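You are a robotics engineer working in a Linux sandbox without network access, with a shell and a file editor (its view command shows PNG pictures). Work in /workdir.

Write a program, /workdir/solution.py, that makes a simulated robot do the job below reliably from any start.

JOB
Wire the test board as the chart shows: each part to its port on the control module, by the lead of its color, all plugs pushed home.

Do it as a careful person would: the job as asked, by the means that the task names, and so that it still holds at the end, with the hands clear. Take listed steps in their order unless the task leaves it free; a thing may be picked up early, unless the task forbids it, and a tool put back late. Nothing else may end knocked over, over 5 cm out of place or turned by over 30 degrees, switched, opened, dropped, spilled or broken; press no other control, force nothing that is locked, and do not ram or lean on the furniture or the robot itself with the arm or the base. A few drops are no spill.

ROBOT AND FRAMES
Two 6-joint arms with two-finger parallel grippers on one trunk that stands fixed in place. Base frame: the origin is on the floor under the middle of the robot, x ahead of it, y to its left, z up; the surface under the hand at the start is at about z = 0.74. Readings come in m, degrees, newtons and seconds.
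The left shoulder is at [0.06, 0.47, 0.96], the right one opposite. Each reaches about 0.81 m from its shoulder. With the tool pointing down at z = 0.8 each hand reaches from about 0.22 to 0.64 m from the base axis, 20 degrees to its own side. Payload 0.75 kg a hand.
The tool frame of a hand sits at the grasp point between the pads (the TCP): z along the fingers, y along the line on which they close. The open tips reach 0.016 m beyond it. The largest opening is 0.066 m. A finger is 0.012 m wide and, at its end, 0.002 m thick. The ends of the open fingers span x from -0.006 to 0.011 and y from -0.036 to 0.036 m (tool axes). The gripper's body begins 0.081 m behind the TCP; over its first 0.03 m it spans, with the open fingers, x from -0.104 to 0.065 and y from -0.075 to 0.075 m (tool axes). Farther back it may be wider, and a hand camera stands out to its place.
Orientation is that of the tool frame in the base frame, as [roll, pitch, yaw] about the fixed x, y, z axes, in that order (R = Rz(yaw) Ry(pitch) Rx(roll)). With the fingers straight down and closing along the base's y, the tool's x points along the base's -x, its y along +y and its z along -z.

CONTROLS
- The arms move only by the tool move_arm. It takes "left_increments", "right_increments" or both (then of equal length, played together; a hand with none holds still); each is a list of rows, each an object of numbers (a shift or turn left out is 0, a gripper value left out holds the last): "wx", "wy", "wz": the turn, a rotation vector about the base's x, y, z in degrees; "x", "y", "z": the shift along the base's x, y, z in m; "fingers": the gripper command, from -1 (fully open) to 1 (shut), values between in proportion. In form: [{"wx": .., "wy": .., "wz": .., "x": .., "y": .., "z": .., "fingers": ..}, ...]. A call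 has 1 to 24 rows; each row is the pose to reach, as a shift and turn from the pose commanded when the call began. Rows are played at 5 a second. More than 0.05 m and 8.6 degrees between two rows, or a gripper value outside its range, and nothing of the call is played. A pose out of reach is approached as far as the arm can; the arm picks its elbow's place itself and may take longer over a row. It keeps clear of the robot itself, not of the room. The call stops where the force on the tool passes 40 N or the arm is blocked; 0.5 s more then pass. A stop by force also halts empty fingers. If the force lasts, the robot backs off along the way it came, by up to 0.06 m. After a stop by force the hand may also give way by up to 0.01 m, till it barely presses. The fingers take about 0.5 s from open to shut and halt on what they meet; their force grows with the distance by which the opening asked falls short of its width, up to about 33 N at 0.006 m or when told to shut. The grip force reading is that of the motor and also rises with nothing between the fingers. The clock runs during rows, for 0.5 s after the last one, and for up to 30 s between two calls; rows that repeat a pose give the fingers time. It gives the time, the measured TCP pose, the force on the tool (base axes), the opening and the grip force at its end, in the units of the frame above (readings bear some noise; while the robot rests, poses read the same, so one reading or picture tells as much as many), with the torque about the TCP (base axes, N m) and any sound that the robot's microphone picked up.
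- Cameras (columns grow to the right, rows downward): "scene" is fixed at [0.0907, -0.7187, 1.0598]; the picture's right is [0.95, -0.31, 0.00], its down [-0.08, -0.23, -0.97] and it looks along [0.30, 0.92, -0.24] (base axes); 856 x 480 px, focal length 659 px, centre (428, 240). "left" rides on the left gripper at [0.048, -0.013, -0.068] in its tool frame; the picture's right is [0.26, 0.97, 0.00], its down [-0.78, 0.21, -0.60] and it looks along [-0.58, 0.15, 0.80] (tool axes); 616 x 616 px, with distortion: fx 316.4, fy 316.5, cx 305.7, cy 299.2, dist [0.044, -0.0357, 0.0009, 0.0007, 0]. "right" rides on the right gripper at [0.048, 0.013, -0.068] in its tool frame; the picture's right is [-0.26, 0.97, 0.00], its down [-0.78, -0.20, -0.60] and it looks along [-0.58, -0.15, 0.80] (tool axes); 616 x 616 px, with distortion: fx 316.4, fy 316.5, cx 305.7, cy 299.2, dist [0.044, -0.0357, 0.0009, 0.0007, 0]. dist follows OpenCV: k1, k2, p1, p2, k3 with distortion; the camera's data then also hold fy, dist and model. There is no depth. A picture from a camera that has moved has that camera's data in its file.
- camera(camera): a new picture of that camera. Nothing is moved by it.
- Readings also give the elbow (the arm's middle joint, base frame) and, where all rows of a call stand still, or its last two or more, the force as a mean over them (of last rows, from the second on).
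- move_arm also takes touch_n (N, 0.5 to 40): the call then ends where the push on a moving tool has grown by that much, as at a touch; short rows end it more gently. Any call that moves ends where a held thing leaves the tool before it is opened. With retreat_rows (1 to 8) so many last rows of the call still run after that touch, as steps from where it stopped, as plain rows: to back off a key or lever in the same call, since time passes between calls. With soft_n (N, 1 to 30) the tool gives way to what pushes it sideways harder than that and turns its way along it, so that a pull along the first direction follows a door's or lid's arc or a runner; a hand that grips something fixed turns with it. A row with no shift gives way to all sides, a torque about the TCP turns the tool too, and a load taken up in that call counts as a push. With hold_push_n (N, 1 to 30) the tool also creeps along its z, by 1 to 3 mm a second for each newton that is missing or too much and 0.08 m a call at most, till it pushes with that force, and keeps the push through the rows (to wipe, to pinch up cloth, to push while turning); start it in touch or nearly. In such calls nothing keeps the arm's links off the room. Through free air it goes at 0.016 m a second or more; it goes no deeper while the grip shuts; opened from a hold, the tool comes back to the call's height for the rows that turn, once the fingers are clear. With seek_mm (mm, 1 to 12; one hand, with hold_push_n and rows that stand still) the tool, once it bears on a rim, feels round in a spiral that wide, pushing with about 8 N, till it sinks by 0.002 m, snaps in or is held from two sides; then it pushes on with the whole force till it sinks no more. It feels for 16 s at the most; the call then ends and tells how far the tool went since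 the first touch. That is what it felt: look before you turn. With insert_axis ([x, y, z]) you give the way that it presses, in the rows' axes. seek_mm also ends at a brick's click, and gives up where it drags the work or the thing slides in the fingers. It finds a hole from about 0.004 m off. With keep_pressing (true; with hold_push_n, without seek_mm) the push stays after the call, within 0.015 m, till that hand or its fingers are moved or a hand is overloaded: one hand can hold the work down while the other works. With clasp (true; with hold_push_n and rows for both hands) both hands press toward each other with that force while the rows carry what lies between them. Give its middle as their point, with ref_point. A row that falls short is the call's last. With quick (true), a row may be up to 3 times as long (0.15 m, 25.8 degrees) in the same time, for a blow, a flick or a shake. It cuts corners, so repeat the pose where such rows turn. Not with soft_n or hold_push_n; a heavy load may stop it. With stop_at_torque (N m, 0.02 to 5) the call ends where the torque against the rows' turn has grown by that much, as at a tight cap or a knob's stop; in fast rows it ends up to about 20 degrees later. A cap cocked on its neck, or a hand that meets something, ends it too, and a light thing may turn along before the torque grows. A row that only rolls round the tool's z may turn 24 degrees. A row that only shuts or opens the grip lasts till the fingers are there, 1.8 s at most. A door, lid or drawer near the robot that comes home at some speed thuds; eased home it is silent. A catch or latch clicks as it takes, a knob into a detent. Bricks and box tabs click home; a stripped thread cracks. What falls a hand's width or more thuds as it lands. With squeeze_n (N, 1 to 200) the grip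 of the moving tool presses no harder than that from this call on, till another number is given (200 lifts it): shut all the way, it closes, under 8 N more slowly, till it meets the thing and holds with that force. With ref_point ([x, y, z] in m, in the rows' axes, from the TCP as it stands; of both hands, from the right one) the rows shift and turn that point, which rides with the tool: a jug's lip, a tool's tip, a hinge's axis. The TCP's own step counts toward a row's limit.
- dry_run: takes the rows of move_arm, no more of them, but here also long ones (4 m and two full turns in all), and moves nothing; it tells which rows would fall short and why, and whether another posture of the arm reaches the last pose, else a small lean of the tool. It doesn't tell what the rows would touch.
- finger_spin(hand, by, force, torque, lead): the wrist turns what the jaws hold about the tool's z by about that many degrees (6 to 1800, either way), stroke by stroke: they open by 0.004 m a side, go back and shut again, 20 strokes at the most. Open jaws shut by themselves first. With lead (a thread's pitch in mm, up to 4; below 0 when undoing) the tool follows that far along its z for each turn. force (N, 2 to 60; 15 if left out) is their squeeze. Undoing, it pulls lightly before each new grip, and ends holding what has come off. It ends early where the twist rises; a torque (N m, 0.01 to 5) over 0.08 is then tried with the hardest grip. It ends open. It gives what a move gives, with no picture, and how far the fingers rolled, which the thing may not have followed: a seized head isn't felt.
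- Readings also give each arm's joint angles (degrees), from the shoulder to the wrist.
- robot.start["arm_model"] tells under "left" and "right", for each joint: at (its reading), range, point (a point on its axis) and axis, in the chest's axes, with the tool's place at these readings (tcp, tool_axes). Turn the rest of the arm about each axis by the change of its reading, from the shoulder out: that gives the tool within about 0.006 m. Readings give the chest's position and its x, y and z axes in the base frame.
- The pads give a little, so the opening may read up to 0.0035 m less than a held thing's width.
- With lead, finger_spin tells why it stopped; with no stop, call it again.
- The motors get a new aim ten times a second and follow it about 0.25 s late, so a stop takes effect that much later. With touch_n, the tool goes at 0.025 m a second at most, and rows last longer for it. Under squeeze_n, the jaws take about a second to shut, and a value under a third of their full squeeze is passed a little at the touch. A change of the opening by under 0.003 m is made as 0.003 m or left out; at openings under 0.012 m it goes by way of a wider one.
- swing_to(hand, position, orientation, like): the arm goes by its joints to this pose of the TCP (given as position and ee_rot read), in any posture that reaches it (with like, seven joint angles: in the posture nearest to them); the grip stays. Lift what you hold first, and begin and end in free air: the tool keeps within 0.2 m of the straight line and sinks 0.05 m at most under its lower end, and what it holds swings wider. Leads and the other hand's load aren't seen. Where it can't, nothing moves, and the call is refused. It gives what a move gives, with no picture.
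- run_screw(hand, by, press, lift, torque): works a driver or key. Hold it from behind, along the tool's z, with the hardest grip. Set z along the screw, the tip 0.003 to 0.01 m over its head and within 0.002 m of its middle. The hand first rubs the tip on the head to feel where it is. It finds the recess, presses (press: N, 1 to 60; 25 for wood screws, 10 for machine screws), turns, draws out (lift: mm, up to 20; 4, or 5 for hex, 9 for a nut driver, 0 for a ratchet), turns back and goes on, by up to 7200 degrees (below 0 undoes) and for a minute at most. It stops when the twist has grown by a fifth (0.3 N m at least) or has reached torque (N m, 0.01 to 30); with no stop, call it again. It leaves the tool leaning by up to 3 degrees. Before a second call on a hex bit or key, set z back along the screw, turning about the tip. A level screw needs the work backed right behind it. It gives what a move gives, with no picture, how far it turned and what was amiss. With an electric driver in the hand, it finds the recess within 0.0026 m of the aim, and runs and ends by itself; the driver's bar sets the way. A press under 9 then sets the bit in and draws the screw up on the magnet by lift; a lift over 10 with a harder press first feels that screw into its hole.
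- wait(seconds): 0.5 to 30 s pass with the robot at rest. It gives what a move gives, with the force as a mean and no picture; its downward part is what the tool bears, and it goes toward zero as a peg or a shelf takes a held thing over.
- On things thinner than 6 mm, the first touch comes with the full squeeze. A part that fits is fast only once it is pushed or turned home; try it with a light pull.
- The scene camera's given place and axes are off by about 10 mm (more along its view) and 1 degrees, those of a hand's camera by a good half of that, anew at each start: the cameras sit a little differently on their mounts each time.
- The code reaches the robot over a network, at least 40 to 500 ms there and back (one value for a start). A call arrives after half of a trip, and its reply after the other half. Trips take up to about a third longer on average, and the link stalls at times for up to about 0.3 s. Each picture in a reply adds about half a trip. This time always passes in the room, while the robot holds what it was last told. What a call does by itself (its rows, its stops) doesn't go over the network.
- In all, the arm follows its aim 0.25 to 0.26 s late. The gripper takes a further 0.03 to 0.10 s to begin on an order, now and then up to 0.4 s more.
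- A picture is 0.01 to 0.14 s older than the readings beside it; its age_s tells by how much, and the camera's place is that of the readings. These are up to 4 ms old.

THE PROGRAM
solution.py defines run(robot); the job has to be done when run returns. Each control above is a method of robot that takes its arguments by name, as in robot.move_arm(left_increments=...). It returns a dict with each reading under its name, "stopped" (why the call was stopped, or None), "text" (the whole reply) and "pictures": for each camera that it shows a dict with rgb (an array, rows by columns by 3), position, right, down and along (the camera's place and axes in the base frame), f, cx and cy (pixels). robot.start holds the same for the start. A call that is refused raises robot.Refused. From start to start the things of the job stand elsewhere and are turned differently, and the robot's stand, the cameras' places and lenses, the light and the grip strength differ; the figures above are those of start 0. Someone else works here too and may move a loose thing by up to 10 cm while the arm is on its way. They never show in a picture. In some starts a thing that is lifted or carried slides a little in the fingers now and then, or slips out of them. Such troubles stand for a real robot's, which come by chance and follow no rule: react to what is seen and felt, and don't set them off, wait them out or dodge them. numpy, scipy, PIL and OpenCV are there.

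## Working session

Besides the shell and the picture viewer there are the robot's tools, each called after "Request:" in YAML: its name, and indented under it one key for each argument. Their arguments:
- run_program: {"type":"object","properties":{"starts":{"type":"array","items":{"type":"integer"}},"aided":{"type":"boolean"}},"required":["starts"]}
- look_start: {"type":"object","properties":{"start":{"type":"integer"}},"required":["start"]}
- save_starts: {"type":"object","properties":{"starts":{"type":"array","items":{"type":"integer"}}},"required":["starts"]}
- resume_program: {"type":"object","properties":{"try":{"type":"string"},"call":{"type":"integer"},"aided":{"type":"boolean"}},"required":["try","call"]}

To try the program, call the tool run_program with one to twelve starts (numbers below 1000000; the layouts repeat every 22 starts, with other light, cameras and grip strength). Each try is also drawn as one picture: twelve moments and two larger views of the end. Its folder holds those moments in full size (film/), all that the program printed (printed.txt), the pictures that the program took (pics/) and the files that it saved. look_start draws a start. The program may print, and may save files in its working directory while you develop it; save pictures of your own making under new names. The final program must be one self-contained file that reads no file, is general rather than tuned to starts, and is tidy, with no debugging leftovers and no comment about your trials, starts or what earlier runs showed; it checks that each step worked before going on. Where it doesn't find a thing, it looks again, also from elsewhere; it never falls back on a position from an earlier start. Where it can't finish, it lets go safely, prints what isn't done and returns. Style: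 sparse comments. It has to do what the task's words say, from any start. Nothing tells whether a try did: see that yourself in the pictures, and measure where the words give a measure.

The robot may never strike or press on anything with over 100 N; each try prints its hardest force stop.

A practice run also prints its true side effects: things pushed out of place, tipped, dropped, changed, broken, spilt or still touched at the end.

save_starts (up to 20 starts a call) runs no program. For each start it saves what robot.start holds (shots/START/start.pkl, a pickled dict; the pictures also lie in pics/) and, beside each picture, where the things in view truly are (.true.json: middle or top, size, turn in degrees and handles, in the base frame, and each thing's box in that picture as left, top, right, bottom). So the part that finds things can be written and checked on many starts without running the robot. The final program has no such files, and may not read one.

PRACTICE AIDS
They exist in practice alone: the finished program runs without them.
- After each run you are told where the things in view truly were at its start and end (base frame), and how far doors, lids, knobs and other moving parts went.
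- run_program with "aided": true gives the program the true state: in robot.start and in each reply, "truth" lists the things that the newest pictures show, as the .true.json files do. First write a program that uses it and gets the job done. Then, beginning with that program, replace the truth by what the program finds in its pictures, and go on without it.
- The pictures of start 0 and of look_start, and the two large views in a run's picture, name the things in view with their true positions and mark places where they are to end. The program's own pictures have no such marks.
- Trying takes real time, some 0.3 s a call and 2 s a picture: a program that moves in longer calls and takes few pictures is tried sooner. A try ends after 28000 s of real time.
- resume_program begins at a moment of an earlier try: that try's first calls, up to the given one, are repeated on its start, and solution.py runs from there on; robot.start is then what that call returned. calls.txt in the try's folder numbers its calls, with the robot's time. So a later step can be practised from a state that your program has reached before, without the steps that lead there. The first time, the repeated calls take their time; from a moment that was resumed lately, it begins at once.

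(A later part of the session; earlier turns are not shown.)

View /workdir/tmp/scene0.png

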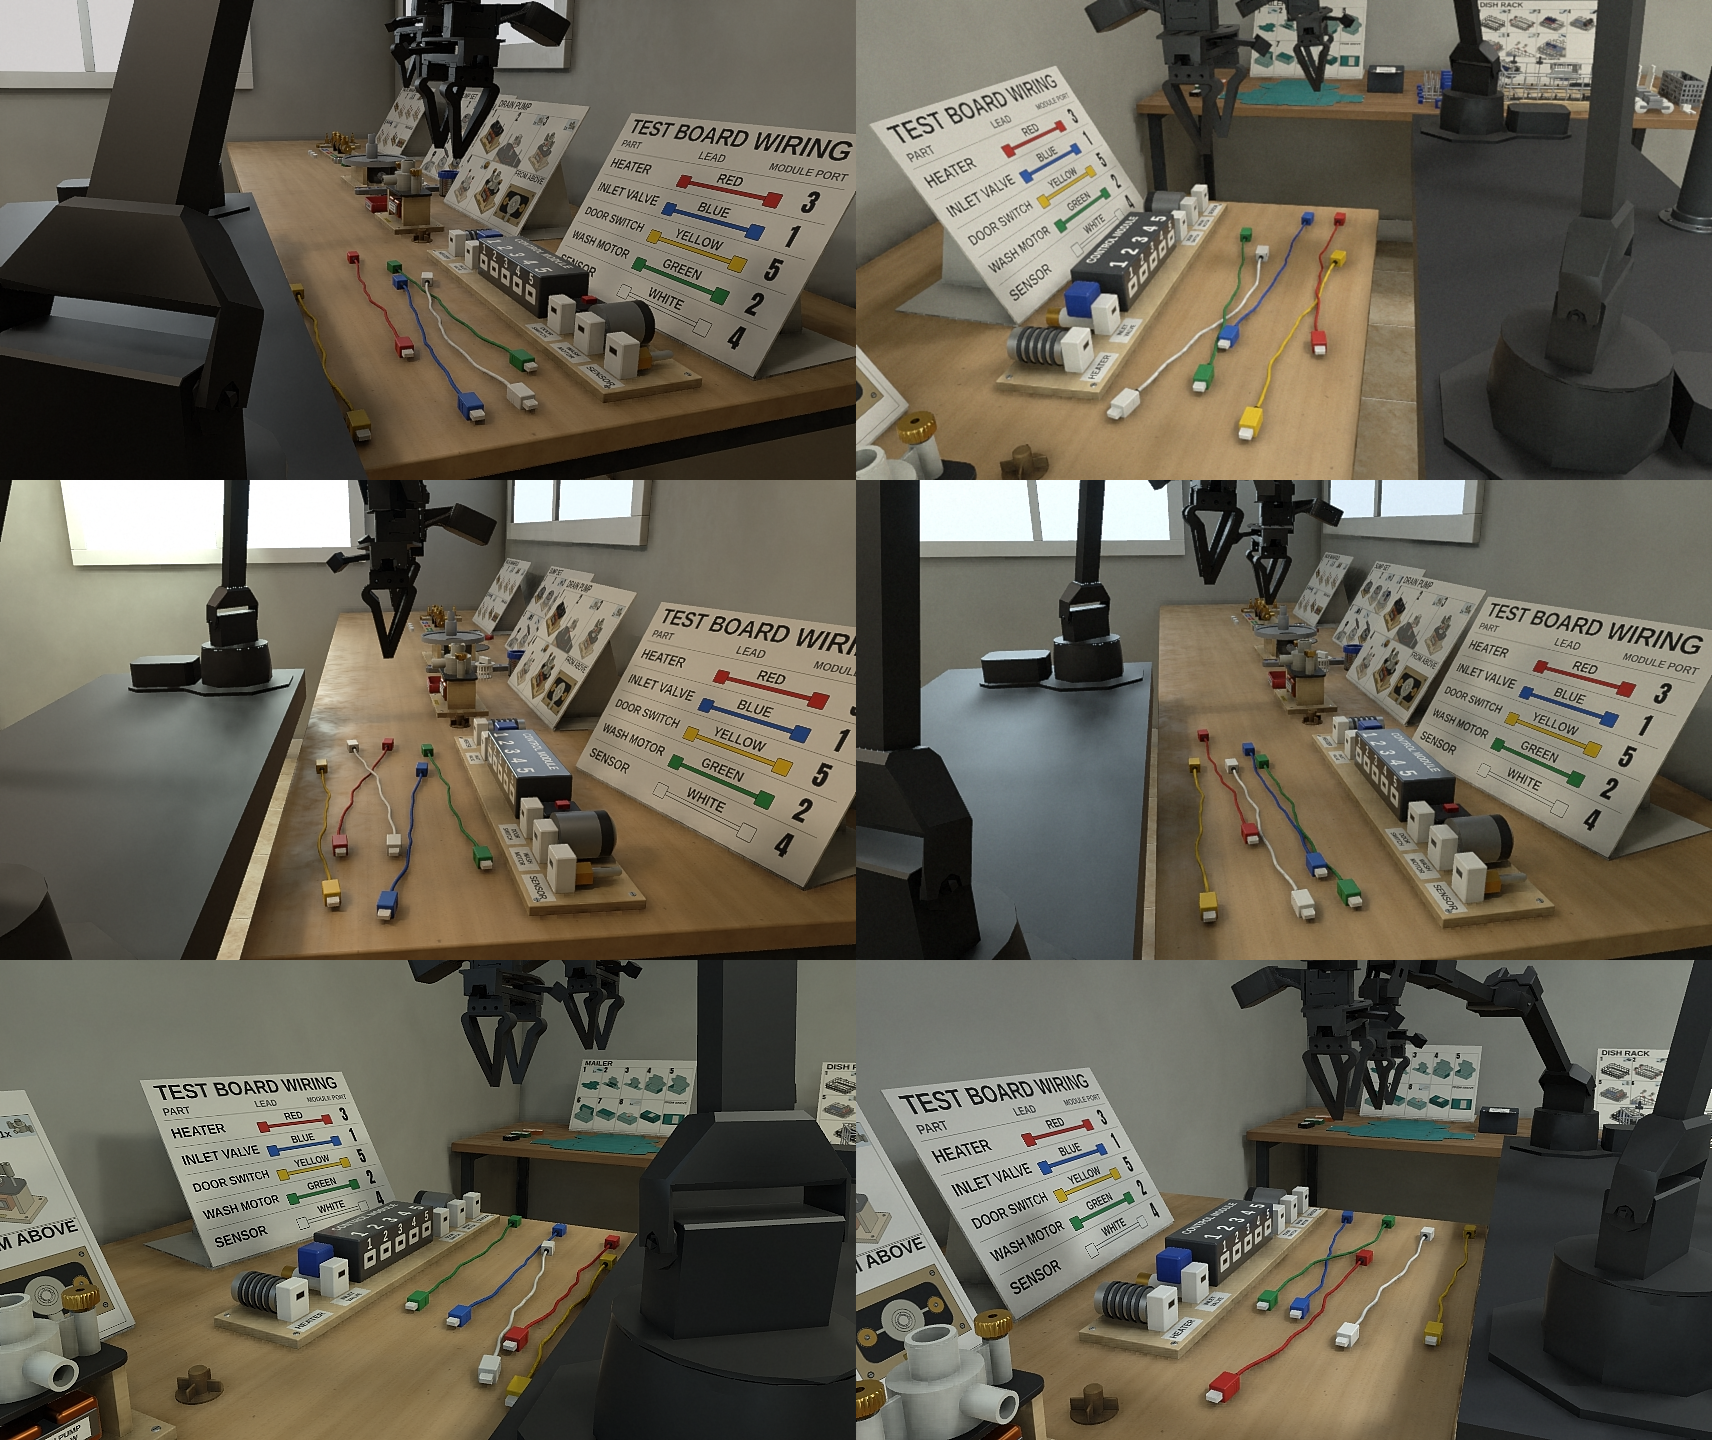

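View /workdir/tmp/scene1.png

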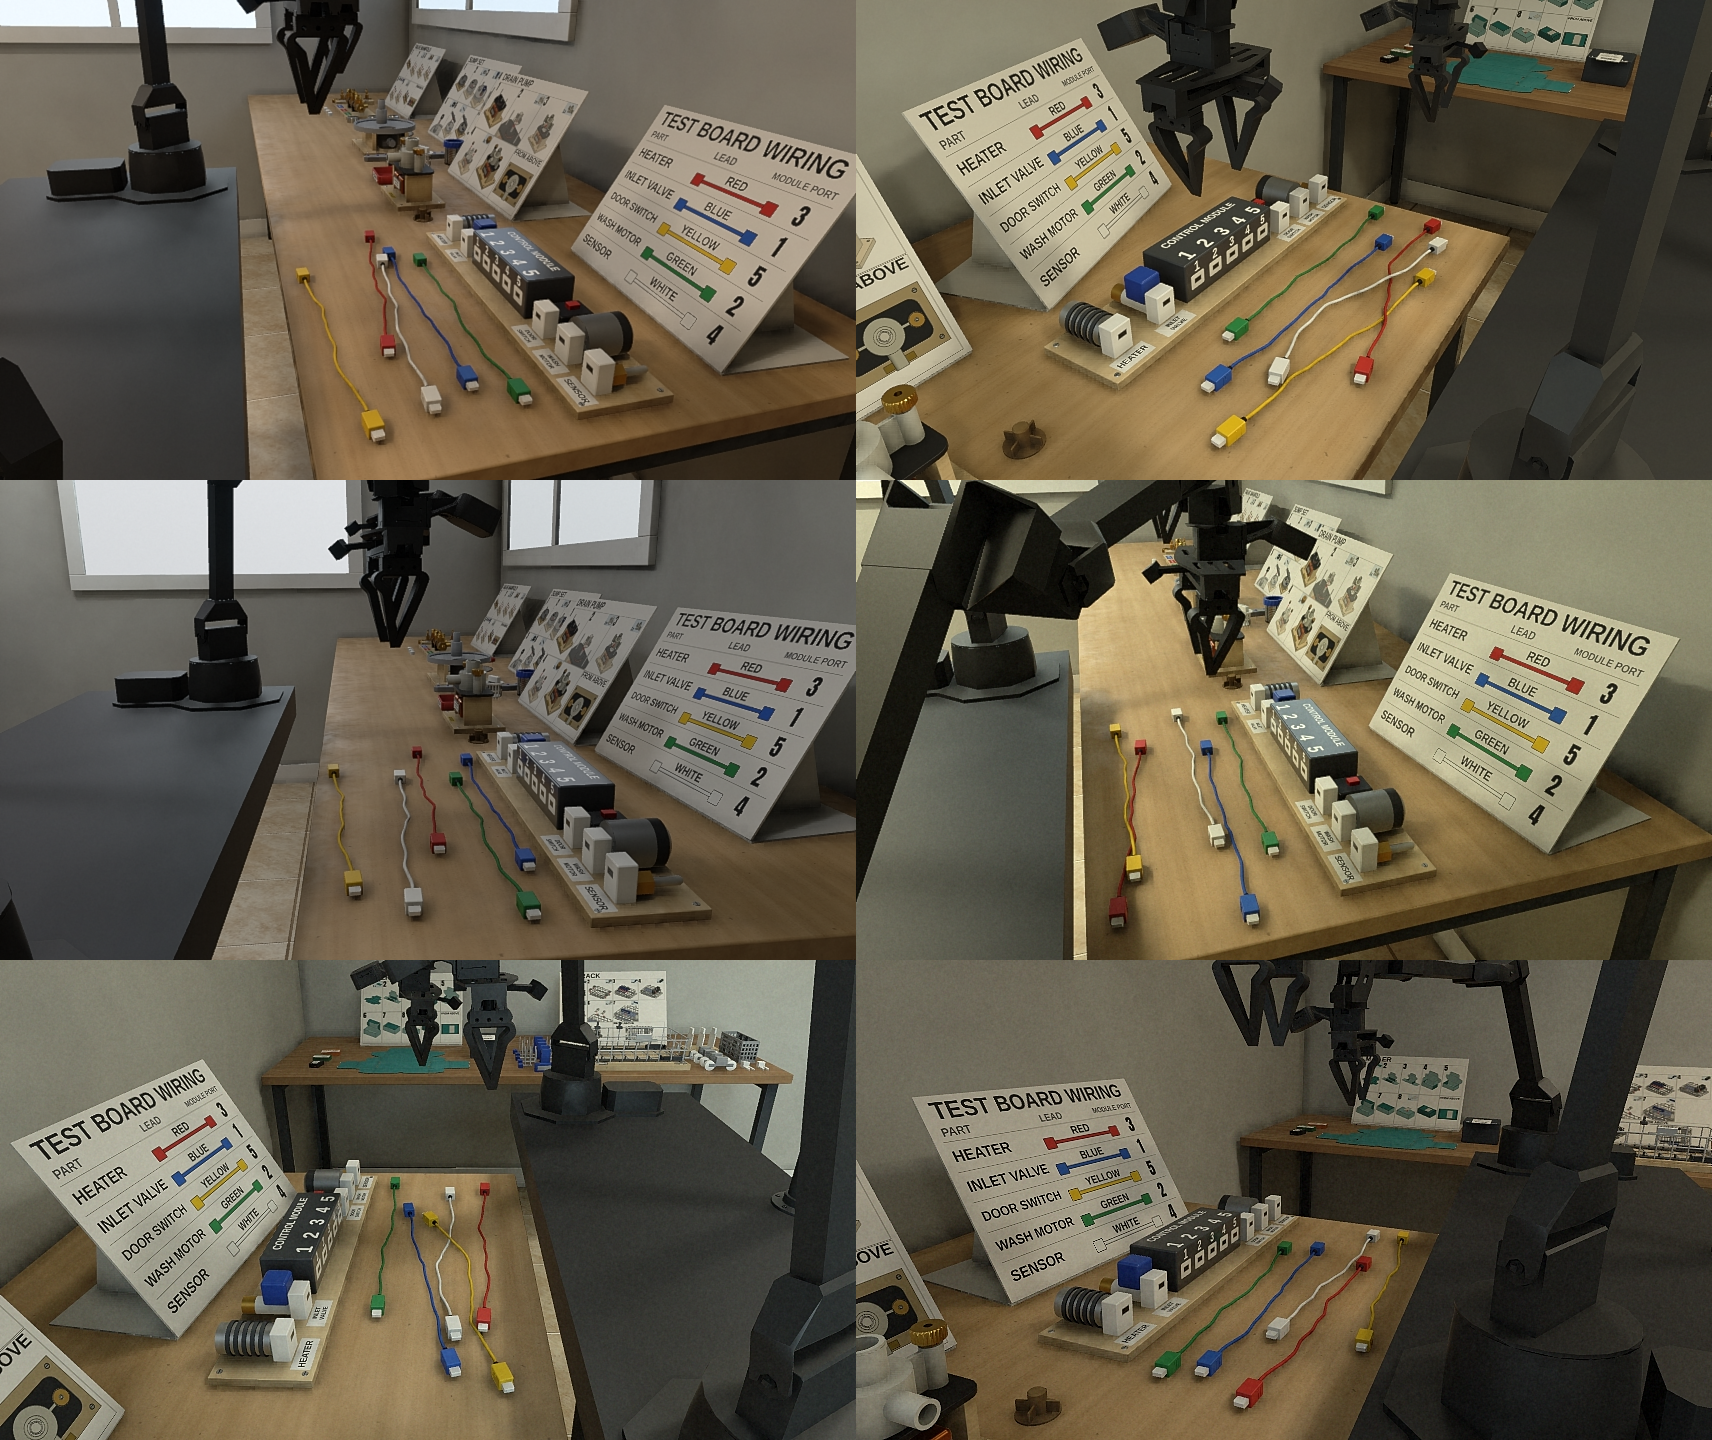

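```bash
cd /workdir; cat > tmp/mont2.py <<'E'
import pickle,cv2,numpy as np,sys,json
def load(i): return pickle.load(open(f'shots/{i}/start.pkl','rb'))
ims=[cv2.resize(load(i)['pictures']['scene']['rgb'],None,fx=.65,fy=.65,interpolation=cv2.INTER_AREA) for i in range(12,24)]
m=np.vstack([np.hstack(ims[j*3:j*3+3]) for j in range(4)])
cv2.imwrite(f'tmp/scene2.png',m[...,::-1])
for i in range(24):
    s=load(i)
    print(i,s['left_position'],s['right_position'],s['pictures']['scene']['position'], s['chest position'])
    th={}
    for c in ('scene','left','right'):
        for t in json.load(open(f'shots/{i}/pics/000_{c}.true.json'))['things']:
            if 'plug' in t['name']: th[(t['name'],tuple(t['centre']))]=t['yaw']
            elif 'lead' not in t['name']: th[(t['name'],tuple(t['centre']))]=t['yaw']
    print('   ',' '.join(f"{k[0][:2]}({k[1][0]:.3f},{k[1][1]:.3f},{k[1][2]:.3f},{v:.0f})" for k,v in sorted(th.items())))
E
python3 tmp/mont2.py
```

```text
0 [0.4429, 0.3792, 1.0553] [0.3441, -0.0759, 1.0016] [ 0.0907 -0.7187  1.0598] [-0.0, -0.0, 0.9601]
    bl(0.330,-0.172,0.748,179) bl(0.373,0.237,0.748,0) gr(0.386,0.319,0.748,6) gr(0.428,-0.091,0.748,-174) re(0.308,-0.015,0.748,176) re(0.332,0.396,0.748,-3) th(0.510,0.591,0.864,-90) wh(0.388,-0.168,0.748,-176) wh(0.420,0.238,0.748,-19) ye(0.212,0.237,0.748,1) ye(0.217,-0.175,0.748,-179)
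1 [0.3997, 0.2987, 1.026] [0.3407, -0.0899, 1.0062] [0.2149 0.9089 1.1902] [0.0002, -0.0001, 0.9602]
    bl(0.359,-0.151,0.748,173) bl(0.406,0.258,0.748,-6) gr(0.413,0.345,0.748,1) gr(0.454,-0.065,0.748,-174) re(0.291,0.253,0.748,12) re(0.302,-0.157,0.748,176) th(0.560,0.591,0.864,-90) wh(0.412,0.004,0.748,-176) wh(0.486,0.403,0.748,-14) ye(0.290,0.005,0.748,168) ye(0.344,0.412,0.748,-4)
2 [0.3652, 0.2009, 1.0196] [0.3341, -0.1116, 1.0079] [ 0.3096 -0.8201  1.1138] [-0.0002, 0.0, 0.96]
    bl(0.324,-0.219,0.748,168) bl(0.396,0.186,0.748,-10) gr(0.412,0.282,0.748,4) gr(0.441,-0.129,0.748,-176) re(0.272,-0.079,0.748,-176) re(0.346,0.324,0.748,-10) sc(0.495,0.450,0.752,-70) wh(0.280,0.321,0.748,10) wh(0.338,-0.085,0.748,177) ye(0.232,0.220,0.748,5) ye(0.267,-0.190,0.748,-172)
3 [0.3703, 0.1912, 1.0287] [0.2663, -0.1117, 1.0849] [ 0.2152 -0.7796  1.1303] [0.0002, 0.0, 0.9601]
    bl(0.343,0.247,0.748,3) bl(0.370,-0.164,0.748,-176) gr(0.358,0.184,0.748,4) gr(0.392,-0.226,0.748,-175) re(0.269,0.337,0.748,5) re(0.304,-0.073,0.748,-175) th(0.510,0.491,0.864,-90) wh(0.306,0.173,0.748,5) wh(0.338,-0.237,0.748,-175) ye(0.240,-0.224,0.748,179) ye(0.246,0.188,0.748,-1)
4 [0.3158, 0.158, 1.0301] [0.2783, -0.0745, 1.0659] [0.0632 0.8216 1.0703] [-0.0001, 0.0002, 0.96]
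    bl(0.346,-0.212,0.748,180) bl(0.346,0.200,0.748,0) gr(0.411,0.183,0.748,3) gr(0.434,-0.228,0.748,-177) re(0.251,-0.186,0.748,178) re(0.267,0.225,0.748,-1) sc(0.495,0.450,0.752,-70) wh(0.266,0.300,0.748,13) wh(0.334,-0.107,0.748,-170) ye(0.227,0.325,0.748,4) ye(0.235,-0.087,0.748,177)
5 [0.3425, 0.3047, 1.0025] [0.3529, 0.0042, 0.978] [0.1509 0.9973 1.0852] [0.0001, 0.0001, 0.96]
    bl(0.384,0.293,0.748,2) bl(0.424,-0.116,0.748,-174) gr(0.349,-0.113,0.748,176) gr(0.429,0.285,0.748,0) re(0.349,0.080,0.748,174) re(0.396,0.489,0.748,-7) sc(0.495,0.550,0.752,-70) wh(0.277,-0.068,0.748,175) wh(0.313,0.342,0.748,-5) ye(0.212,-0.106,0.748,178) ye(0.223,0.306,0.748,-2)
6 [0.3405, 0.2426, 1.0825] [0.2698, -0.1034, 1.0772] [ 0.1874 -0.7292  1.1689] [-0.0, -0.0, 0.9601]
    bl(0.427,-0.146,0.748,-180) bl(0.427,0.266,0.748,0) gr(0.472,0.225,0.748,0) gr(0.475,-0.187,0.748,-180) re(0.353,-0.050,0.748,172) re(0.412,0.358,0.748,-8) th(0.560,0.541,0.864,-90) wh(0.373,-0.175,0.748,177) wh(0.408,0.235,0.748,-8) ye(0.270,0.208,0.748,4) ye(0.302,-0.202,0.748,-176)
7 [0.42, 0.3742, 1.0187] [0.3481, -0.0516, 0.9786] [0.0431 0.8379 1.264 ] [0.0001, -0.0, 0.96]
    bl(0.400,-0.039,0.748,176) bl(0.430,0.372,0.748,-4) gr(0.454,-0.129,0.748,178) gr(0.466,0.283,0.748,-2) re(0.292,0.267,0.748,12) re(0.353,-0.134,0.748,171) th(0.560,0.641,0.864,-90) wh(0.323,-0.075,0.748,169) wh(0.376,0.322,0.748,14) ye(0.305,0.024,0.748,172) ye(0.370,0.431,0.748,-7)
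8 [0.3598, 0.2126, 1.0499] [0.3406, -0.091, 1.0165] [ 0.2924 -0.7501  1.0757] [0.0, -0.0, 0.96]
    bl(0.491,-0.106,0.748,180) bl(0.494,0.306,0.748,0) gr(0.458,0.205,0.748,1) gr(0.467,-0.207,0.748,-179) re(0.396,-0.047,0.748,178) re(0.412,0.364,0.748,-2) sc(0.545,0.450,0.752,-70) wh(0.352,-0.185,0.748,178) wh(0.370,0.226,0.748,-2) ye(0.262,0.274,0.748,4) ye(0.292,-0.137,0.748,-176)
9 [0.3644, 0.4095, 1.0809] [0.3519, -0.0268, 1.0147] [ 0.2196 -0.6886  1.232 ] [0.0001, -0.0, 0.96]
    bl(0.361,-0.140,0.748,176) bl(0.388,0.272,0.748,-4) gr(0.416,-0.029,0.748,177) gr(0.437,0.383,0.748,-3) re(0.221,-0.101,0.748,174) re(0.283,0.307,0.748,-9) th(0.510,0.641,0.864,-90) wh(0.354,0.008,0.748,179) wh(0.359,0.420,0.748,-1) ye(0.245,-0.028,0.748,177) ye(0.245,0.384,0.748,0)
10 [0.2651, 0.1161, 1.07] [0.3662, -0.1983, 1.0243] [0.3023 0.7748 1.2294] [-0.0002, 0.0, 0.9599]
    bl(0.308,0.252,0.748,18) bl(0.394,-0.151,0.748,-168) gr(0.411,0.145,0.748,2) gr(0.429,-0.267,0.748,-178) re(0.251,-0.241,0.748,178) re(0.267,0.170,0.748,-5) wh(0.306,0.188,0.748,11) wh(0.319,-0.220,0.748,-177) wi(0.731,-0.008,0.873,-97) ye(0.248,0.275,0.748,17) ye(0.354,-0.116,0.748,-151)
11 [0.3381, 0.3208, 1.1021] [0.3426, -0.0826, 1.0047] [0.0976 0.9088 1.0903] [0.0001, -0.0001, 0.9599]
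    bl(0.379,0.371,0.748,1) bl(0.383,-0.041,0.748,-179) gr(0.420,0.390,0.748,2) gr(0.435,-0.022,0.748,-178) re(0.294,-0.005,0.748,177) re(0.316,0.407,0.748,-3) th(0.510,0.591,0.864,-90) wh(0.312,-0.147,0.748,176) wh(0.339,0.264,0.748,-4) ye(0.234,0.252,0.748,4) ye(0.261,-0.159,0.748,-176)
12 [0.3991, 0.314, 1.0531] [0.345, -0.071, 1.0213] [0.0482 0.8842 1.3045] [-0.0, 0.0, 0.96]
    bl(0.429,-0.032,0.748,174) bl(0.457,0.379,0.748,-3) gr(0.437,-0.108,0.748,167) gr(0.477,0.302,0.748,-5) re(0.332,0.267,0.748,-1) re(0.334,-0.145,0.748,-180) th(0.560,0.591,0.864,-90) wh(0.387,-0.100,0.748,180) wh(0.389,0.312,0.748,0) ye(0.314,-0.012,0.748,180) ye(0.315,0.401,0.748,-3)
13 [0.3757, 0.1814, 0.9798] [0.3738, -0.185, 1.0143] [0.2423 0.7973 1.1524] [0.0, 0.0002, 0.9599]
    bl(0.324,0.225,0.748,8) bl(0.373,-0.184,0.748,-176) gr(0.379,-0.269,0.748,171) gr(0.433,0.139,0.748,-7) re(0.219,0.188,0.748,10) re(0.292,-0.218,0.748,-166) th(0.510,0.491,0.864,-90) wh(0.278,0.261,0.748,4) wh(0.308,-0.150,0.748,180) ye(0.265,-0.288,0.748,175) ye(0.312,0.117,0.748,6)
14 [0.4091, 0.3844, 1.0667] [0.35, -0.0384, 0.9783] [ 0.1691 -0.6476  1.1095] [-0.0001, 0.0, 0.9601]
    bl(0.361,0.325,0.748,2) bl(0.409,-0.082,0.748,-170) gr(0.442,0.305,0.748,2) gr(0.459,-0.107,0.748,-178) re(0.320,0.102,0.748,154) re(0.421,0.485,0.748,14) th(0.560,0.641,0.864,-90) wh(0.312,0.386,0.748,20) wh(0.371,-0.016,0.748,173) ye(0.358,0.465,0.748,7) ye(0.412,0.056,0.748,-175)
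15 [0.3133, 0.1632, 1.0956] [0.3313, -0.1195, 0.9795] [ 0.1511 -0.7771  1.0908] [0.0, 0.0001, 0.9601]
    bl(0.360,0.186,0.748,9) bl(0.427,-0.221,0.748,-171) gr(0.424,0.212,0.748,8) gr(0.477,-0.196,0.748,-177) re(0.322,0.287,0.748,2) re(0.342,-0.124,0.748,-174) wh(0.369,-0.056,0.748,158) wh(0.480,0.340,0.748,-11) ye(0.292,0.206,0.748,6) ye(0.338,-0.199,0.748,-158)
16 [0.3664, 0.3966, 1.0444] [0.3529, 0.0004, 0.9775] [0.1426 0.942  1.2734] [0.0, -0.0, 0.9599]
    bl(0.323,-0.124,0.748,172) bl(0.378,0.284,0.748,-8) gr(0.387,0.387,0.748,5) gr(0.424,-0.023,0.748,-175) re(0.301,0.034,0.748,177) re(0.320,0.444,0.748,-6) th(0.510,0.641,0.864,-90) wh(0.253,-0.087,0.748,169) wh(0.339,0.315,0.748,-21) ye(0.218,0.011,0.748,177) ye(0.243,0.423,0.748,-4)
17 [0.3691, 0.3314, 1.041] [0.3447, -0.0696, 0.979] [0.1158 0.9075 1.0842] [-0.0001, -0.0001, 0.9601]
    bl(0.439,0.245,0.748,3) bl(0.461,-0.166,0.748,-177) gr(0.459,0.378,0.748,4) gr(0.484,-0.033,0.748,-176) re(0.322,-0.059,0.748,173) re(0.373,0.350,0.748,-7) th(0.560,0.591,0.864,-90) wh(0.409,-0.026,0.748,180) wh(0.412,0.386,0.748,0) ye(0.272,-0.109,0.748,180) ye(0.275,0.303,0.748,0)
18 [0.3555, 0.2181, 1.0211] [0.2785, -0.0748, 1.0657] [0.3074 0.8755 1.1557] [0.0001, 0.0001, 0.9601]
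    bl(0.421,0.296,0.748,3) bl(0.433,-0.116,0.748,-175) gr(0.457,0.225,0.748,2) gr(0.470,-0.187,0.748,-178) re(0.348,0.318,0.748,0) re(0.349,-0.094,0.748,-180) sc(0.545,0.450,0.752,-70) wh(0.381,-0.198,0.748,179) wh(0.389,0.214,0.748,0) ye(0.397,-0.057,0.748,173) ye(0.405,0.355,0.748,-2)
19 [0.3734, 0.1869, 1.0178] [0.335, -0.1089, 1.048] [ 0.2626 -0.7367  1.1865] [0.0001, -0.0, 0.96]
    bl(0.423,0.331,0.748,2) bl(0.436,-0.081,0.748,-178) gr(0.476,-0.176,0.748,178) gr(0.487,0.236,0.748,-2) re(0.339,0.169,0.748,9) re(0.404,-0.238,0.748,-171) sc(0.545,0.450,0.752,-70) wh(0.362,-0.097,0.748,173) wh(0.387,0.314,0.748,-3) ye(0.289,0.216,0.748,8) ye(0.345,-0.192,0.748,-172)
20 [0.3156, 0.1579, 1.0367] [0.3303, -0.1242, 1.0284] [0.117  0.8516 1.0886] [0.0, -0.0001, 0.96]
    bl(0.410,0.190,0.748,0) bl(0.412,-0.222,0.748,-180) gr(0.475,0.362,0.748,1) gr(0.485,-0.050,0.748,-179) re(0.317,0.307,0.748,2) re(0.320,-0.104,0.748,176) wh(0.335,-0.230,0.748,171) wh(0.361,0.181,0.748,-4) ye(0.298,-0.162,0.748,179) ye(0.303,0.250,0.748,-1)
21 [0.3318, 0.3601, 1.0526] [0.288, 0.015, 0.9781] [ 0.1718 -0.6662  1.1118] [-0.0, 0.0, 0.9601]
    bl(0.368,0.081,0.748,174) bl(0.399,0.492,0.748,-4) gr(0.333,0.336,0.748,13) gr(0.425,-0.066,0.748,-167) re(0.246,0.285,0.748,13) re(0.278,-0.125,0.748,-179) th(0.510,0.641,0.864,-90) wh(0.262,0.380,0.748,20) wh(0.336,-0.023,0.748,-172) ye(0.263,0.039,0.748,-170) ye(0.312,0.439,0.748,-2)
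22 [0.2968, 0.1929, 1.0982] [0.2812, -0.0649, 1.0594] [0.0219 0.8498 1.2635] [-0.0001, -0.0, 0.96]
    bl(0.330,-0.172,0.748,179) bl(0.373,0.237,0.748,0) gr(0.386,0.319,0.748,6) gr(0.428,-0.090,0.748,-174) re(0.308,-0.015,0.748,177) re(0.332,0.396,0.748,-3) wh(0.388,-0.168,0.748,-176) wh(0.420,0.238,0.748,-19) ye(0.212,0.237,0.748,1) ye(0.217,-0.175,0.748,-179)
23 [0.3972, 0.3033, 1.0372] [0.3487, -0.0507, 1.0301] [0.0457 0.8651 1.1809] [0.0, -0.0, 0.96]
    bl(0.359,-0.151,0.748,173) bl(0.406,0.258,0.748,-6) gr(0.413,0.345,0.748,1) gr(0.454,-0.065,0.748,-174) re(0.291,0.254,0.748,12) re(0.302,-0.157,0.748,176) th(0.560,0.591,0.864,-90) wh(0.412,0.004,0.748,-176) wh(0.485,0.403,0.748,-14) ye(0.290,0.005,0.748,168) ye(0.344,0.413,0.748,-4)
```

View /workdir/tmp/scene2.png

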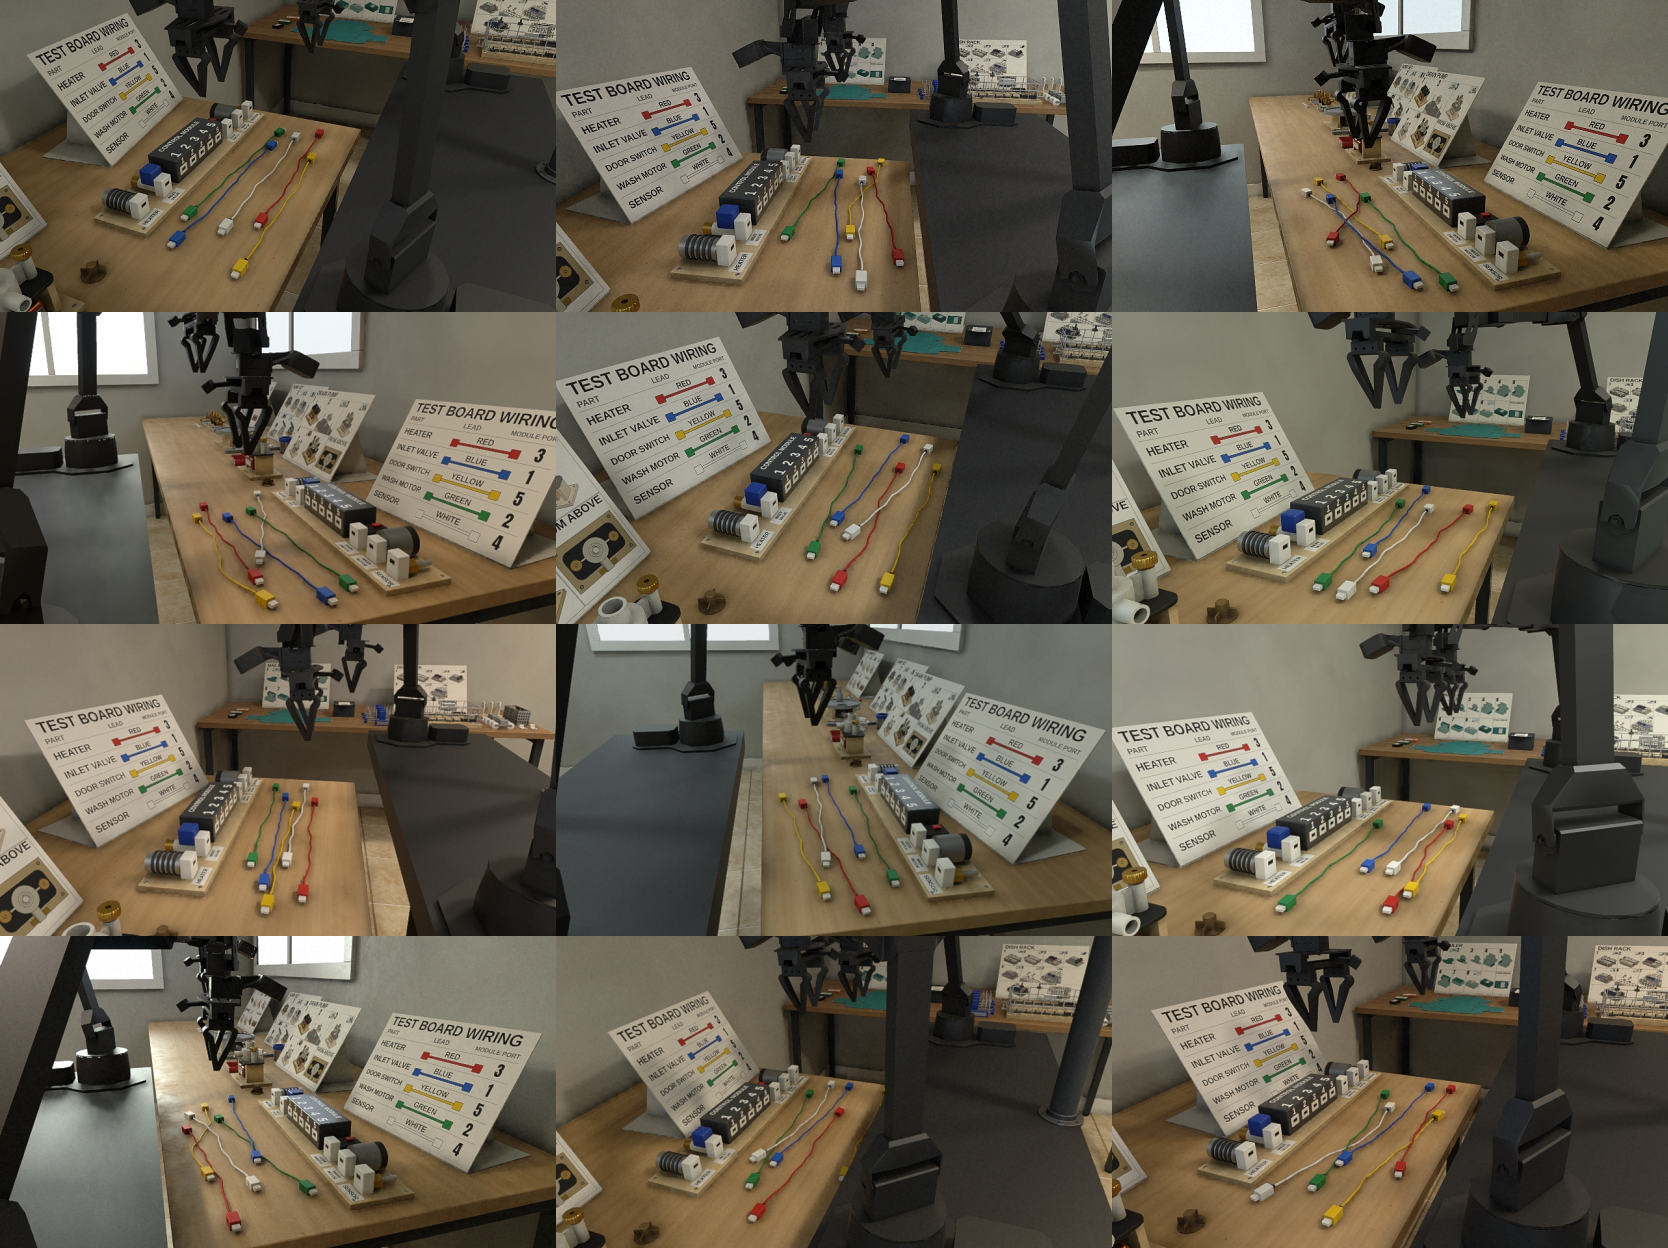

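```bash
cd /workdir; cat > tmp/u.py <<'E'
import pickle,cv2,numpy as np,json
def load(i): return pickle.load(open(f'/workdir/shots/{i}/start.pkl','rb'))
def KD(p):
    K=np.array([[p['f'],0,p['cx']],[0,p.get('fy',p['f']),p['cy']],[0,0,1.]])
    return K,np.array(p.get('dist',[0,0,0,0,0]),float)
def Rc(p): return np.array([p['right'],p['down'],p['along']]).T
def back(p,uv,z):
    K,D=KD(p); n=cv2.undistortPoints(np.array(uv,float).reshape(-1,1,2),K,D).reshape(-1,2)
    d=np.c_[n,np.ones(len(n))]@Rc(p).T; o=np.array(p['position'])
    return o+d*((z-o[2])/d[:,2])[:,None]
def proj(p,X):
    K,D=KD(p); Xc=(np.array(X,float).reshape(-1,3)-p['position'])@Rc(p)
    return cv2.projectPoints(Xc,np.zeros(3),np.zeros(3),K,D)[0].reshape(-1,2)
def ortho(p,x0,x1,y0,y1,z,res=0.001):
    xs=np.arange(x1,x0,-res); ys=np.arange(y1,y0,-res)
    X,Y=np.meshgrid(xs,ys,indexing='ij')
    uv=proj(p,np.c_[X.ravel(),Y.ravel(),np.full(X.size,z)]).astype(np.float32).reshape(*X.shape,2)
    return cv2.remap(p['rgb'],uv[...,0],uv[...,1],cv2.INTER_CUBIC)
def save(n,im): cv2.imwrite(n,im[...,::-1] if im.ndim==3 else im)
E
cat > tmp/a.py <<'E'
from u import *
s=load(7); im=s['pictures']['scene']['rgb']
a=cv2.resize(im[170:460,170:620],None,fx=3,fy=3,interpolation=cv2.INTER_CUBIC)
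save('/workdir/tmp/z.png',a)
s=load(0)
print(back(s['pictures']['right'],[[245,282],[283,350],[403,237]],0.75))
print(back(s['pictures']['left'],[[299,160],[271,257]],0.75))
for i in range(0,6):
    for c in ('left','right','scene'):
        p=load(i)['pictures'][c]; print(i,c,p['rgb'].shape,p['f'],p['cx'],p['cy'],p.get('dist'))
from scipy.spatial.transform import Rotation as Ro
for i in range(0,8):
    s=load(i)
    for c in ('left','right'):
        p=s['pictures'][c]; R=Ro.from_euler('xyz',s[c+'_ee_rot'],degrees=True).as_matrix()
        print(i,c,np.round(R.T@(p['position']-s[c+'_position']),4),np.round(R.T@p['along'],3),np.round(R.T@p['right'],3))
E
cd tmp; python3 a.py
```

```text
[[ 0.48078301 -0.19179718  0.75      ]
 [ 0.60239458 -0.18103412  0.75      ]
 [ 0.46754551 -0.00360584  0.75      ]]
[[0.47664647 0.38197057 0.75      ]
 [0.60227719 0.37502653 0.75      ]]
0 left (616, 616, 3) 316.4 305.7 299.2 [ 0.044  -0.0357  0.0009  0.0007  0.    ]
0 right (616, 616, 3) 316.4 305.7 299.2 [ 0.044  -0.0357  0.0009  0.0007  0.    ]
0 scene (480, 856, 3) 659.4 428.0 240.0 None
1 left (616, 616, 3) 316.4 305.7 299.2 [ 0.044  -0.0357  0.0009  0.0007  0.    ]
1 right (616, 616, 3) 316.4 305.7 299.2 [ 0.044  -0.0357  0.0009  0.0007  0.    ]
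1 scene (480, 856, 3) 657.7 428.0 240.0 None
2 left (616, 616, 3) 316.4 305.7 299.2 [ 0.044  -0.0357  0.0009  0.0007  0.    ]
2 right (616, 616, 3) 316.4 305.7 299.2 [ 0.044  -0.0357  0.0009  0.0007  0.    ]
2 scene (480, 856, 3) 659.4 428.0 240.0 None
3 left (616, 616, 3) 316.4 305.7 299.2 [ 0.044  -0.0357  0.0009  0.0007  0.    ]
3 right (616, 616, 3) 316.4 305.7 299.2 [ 0.044  -0.0357  0.0009  0.0007  0.    ]
3 scene (480, 856, 3) 625.8 428.0 240.0 None
4 left (616, 616, 3) 316.4 305.7 299.2 [ 0.044  -0.0357  0.0009  0.0007  0.    ]
4 right (616, 616, 3) 316.4 305.7 299.2 [ 0.044  -0.0357  0.0009  0.0007  0.    ]
4 scene (480, 856, 3) 630.3 428.0 240.0 None
5 left (616, 616, 3) 316.4 305.7 299.2 [ 0.044  -0.0357  0.0009  0.0007  0.    ]
5 right (616, 616, 3) 316.4 305.7 299.2 [ 0.044  -0.0357  0.0009  0.0007  0.    ]
5 scene (480, 856, 3) 659.4 428.0 240.0 None
0 left [ 0.0477 -0.013  -0.0671] [-0.578  0.151  0.802] [0.256 0.967 0.002]
0 right [ 0.0477  0.013  -0.0673] [-0.578 -0.155  0.801] [-0.256  0.967  0.002]
1 left [ 0.0478 -0.0133 -0.0671] [-0.577  0.154  0.802] [ 0.256  0.967 -0.001]
1 right [ 0.0475  0.013  -0.0671] [-0.578 -0.152  0.802] [-0.257  0.966 -0.002]
2 left [ 0.0472 -0.0133 -0.067 ] [-0.575  0.154  0.803] [ 0.258  0.966 -0.001]
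2 right [ 0.0487  0.0133 -0.0666] [-0.576 -0.152  0.803] [-0.255  0.967  0.001]
3 left [ 0.0482 -0.0119 -0.0674] [-0.576  0.154  0.803] [ 0.258  0.966 -0.   ]
3 right [ 0.047   0.0124 -0.0672] [-0.577 -0.152  0.802] [-0.255  0.967  0.001]
4 left [ 0.0476 -0.012  -0.0673] [-0.578  0.151  0.802] [0.254 0.967 0.001]
4 right [ 0.0473  0.0126 -0.0675] [-0.577 -0.153  0.802] [-0.256  0.967  0.   ]
5 left [ 0.0473 -0.0132 -0.0674] [-0.578  0.152  0.802] [0.255 0.967 0.   ]
5 right [ 0.0475  0.0128 -0.0674] [-0.577 -0.153  0.802] [-0.257  0.966 -0.   ]
6 left [ 0.0473 -0.012  -0.0676] [-0.576  0.153  0.803] [ 0.256  0.967 -0.   ]
6 right [ 0.0473  0.0125 -0.0673] [-0.577 -0.153  0.803] [-0.256  0.967  0.001]
7 left [ 0.0478 -0.0134 -0.0671] [-0.577  0.152  0.802] [0.257 0.967 0.002]
7 right [ 0.0474  0.0132 -0.0672] [-0.578 -0.153  0.801] [-0.255  0.967  0.   ]
```

View /workdir/tmp/z.png

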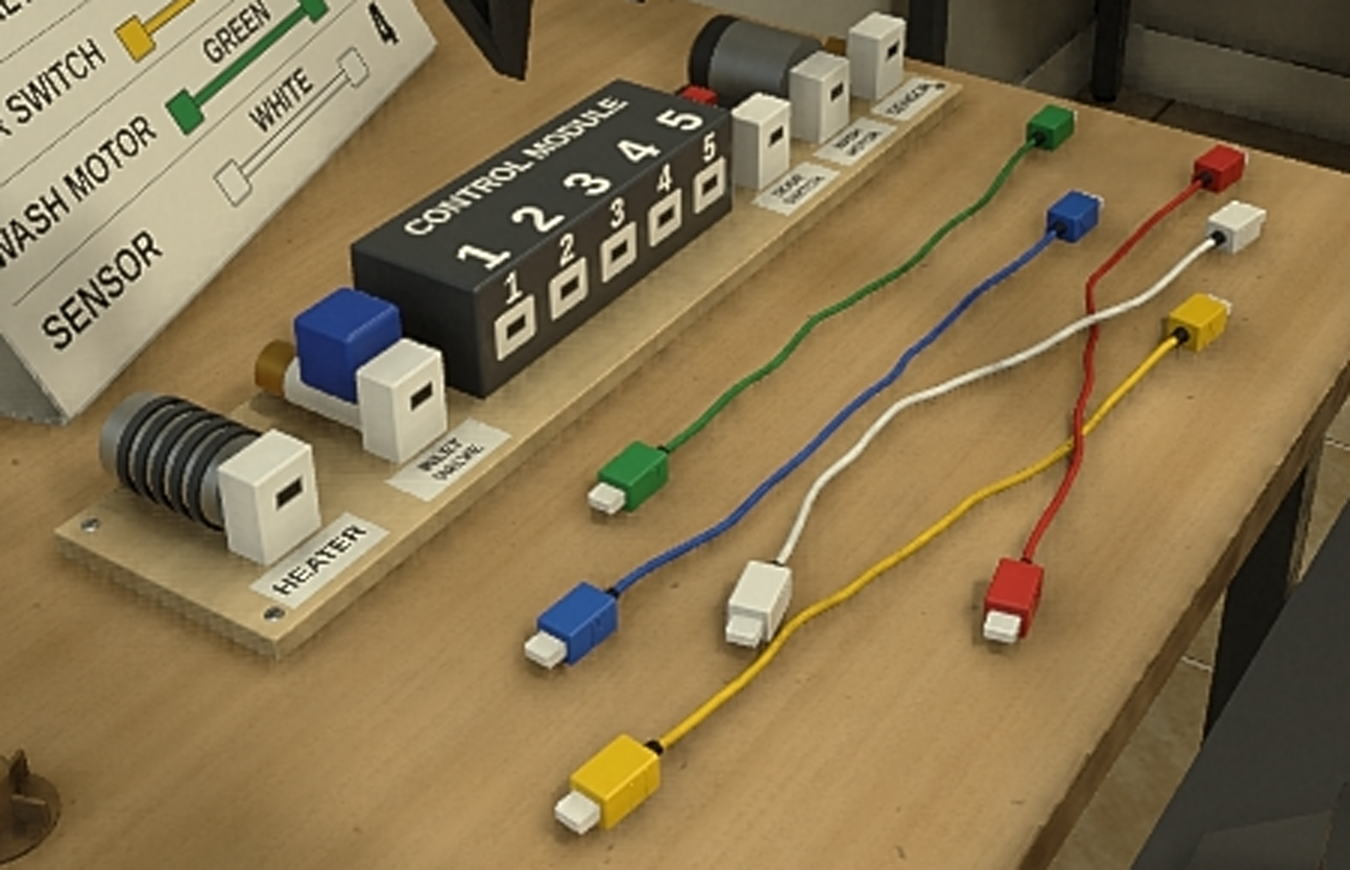

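```bash
cd /workdir; cat > tmp/xlib.py <<'E'
import numpy as np, pickle, time
from scipy.spatial.transform import Rotation as Ro
DOWN=np.diag([-1.,1,-1])
def rz(a): return Ro.from_euler('z',a,degrees=True).as_matrix()
def ry(a): return Ro.from_euler('y',a,degrees=True).as_matrix()
def ori(yaw,tilt): return rz(yaw)@ry(-tilt)@DOWN
class X:
    def __init__(s,robot):
        s.r=robot; s.last=robot.start; s.log=[]; s.cmd={h:s.pose(h) for h in ('left','right')}
    def pose(s,h):
        return np.array(s.last[h+'_position']),Ro.from_euler('xyz',s.last[h+'_ee_rot'],degrees=True).as_matrix()
    def go(s,h,p,R,fingers=None,step=0.04,hold=0,**kw):
        p0,R0=s.cmd[h]; d=np.array(p)-p0; w=Ro.from_matrix(R@R0.T).as_rotvec(degrees=True)
        n=max(1,int(np.ceil(max(np.linalg.norm(d)/step,np.linalg.norm(w)/8))))
        rows=[]
        for i in list(range(1,n+1))+[n]*hold:
            a=i/n; r=dict(zip(('x','y','z','wx','wy','wz'),map(float,np.r_[d*a,w*a])))
            if fingers is not None: r['fingers']=fingers
            rows.append(r)
        t=time.time()
        s.last=s.r.move_arm(**{h+'_increments':rows},**kw)
        s.cmd[h]=(np.array(p,float),R)
        pm,Rm=s.pose(h)
        print('go',h,np.round(p,4),'err mm',np.round((pm-p)*1e3,1),'deg',np.round(Ro.from_matrix(Rm@R.T).as_rotvec(degrees=True),1),'F',s.last[h+'_ft_force'],'stop',s.last['stopped'],'t',s.last['t'],'op',s.last[h+'_opening'],s.last[h+'_finger_force'],'pics',list(s.last.get('pictures',{})),'real',round(time.time()-t,1))
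        return s.last
    def pic(s,c,tag=''):
        t=time.time()
        r=s.r.camera(camera=c); s.log.append((tag,c,r,dict((k,v) for k,v in s.last.items() if k!='pictures')))
        print('pic',len(s.log)-1,c,tag,round(time.time()-t,1))
        return r
    def dump(s): pickle.dump(s.log,open('log.pkl','wb'))
E
cat tmp/xlib.py > solution.py; cat >> solution.py <<'E'
def run(robot):
    x=X(robot)
    print([a for a in dir(robot) if not a.startswith('_')])
    r=x.go('right',[0.36,-0.15,0.95],ori(0,0)); print(r['text']); print(r.keys())
    r=x.pic('right'); print(r['text']); print(r.keys())
    for p,yaw,t in [([0.36,-0.12,0.88],0,25),([0.44,-0.12,0.82],0,25),([0.45,-0.05,0.80],0,25),([0.45,0.03,0.80],0,25),([0.45,0.10,0.80],0,30),([0.45,0.16,0.80],0,35),([0.36,0.05,0.88],0,25),([0.33,-0.172,0.86],-90,25),([0.33,-0.172,0.79],-90,25),([0.33,-0.172,0.86],-90,25),([0.3,-0.3,0.95],0,0)]:
        x.go('right',p,ori(yaw,t),hold=2); x.pic('right')
    for p,yaw,t in [([0.36,0.3,0.95],0,0),([0.36,0.3,0.88],0,25),([0.44,0.32,0.82],0,25),([0.45,0.25,0.80],0,25),([0.45,0.17,0.80],0,25),([0.45,0.10,0.80],0,25),([0.45,0.03,0.80],0,30),([0.36,0.15,0.88],0,25),([0.332,0.396,0.86],90,25),([0.332,0.396,0.79],90,25),([0.332,0.396,0.86],90,25)]:
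        x.go('left',p,ori(yaw,t),hold=2); x.pic('left')
    x.dump()
E
```

```text
(no output)
```

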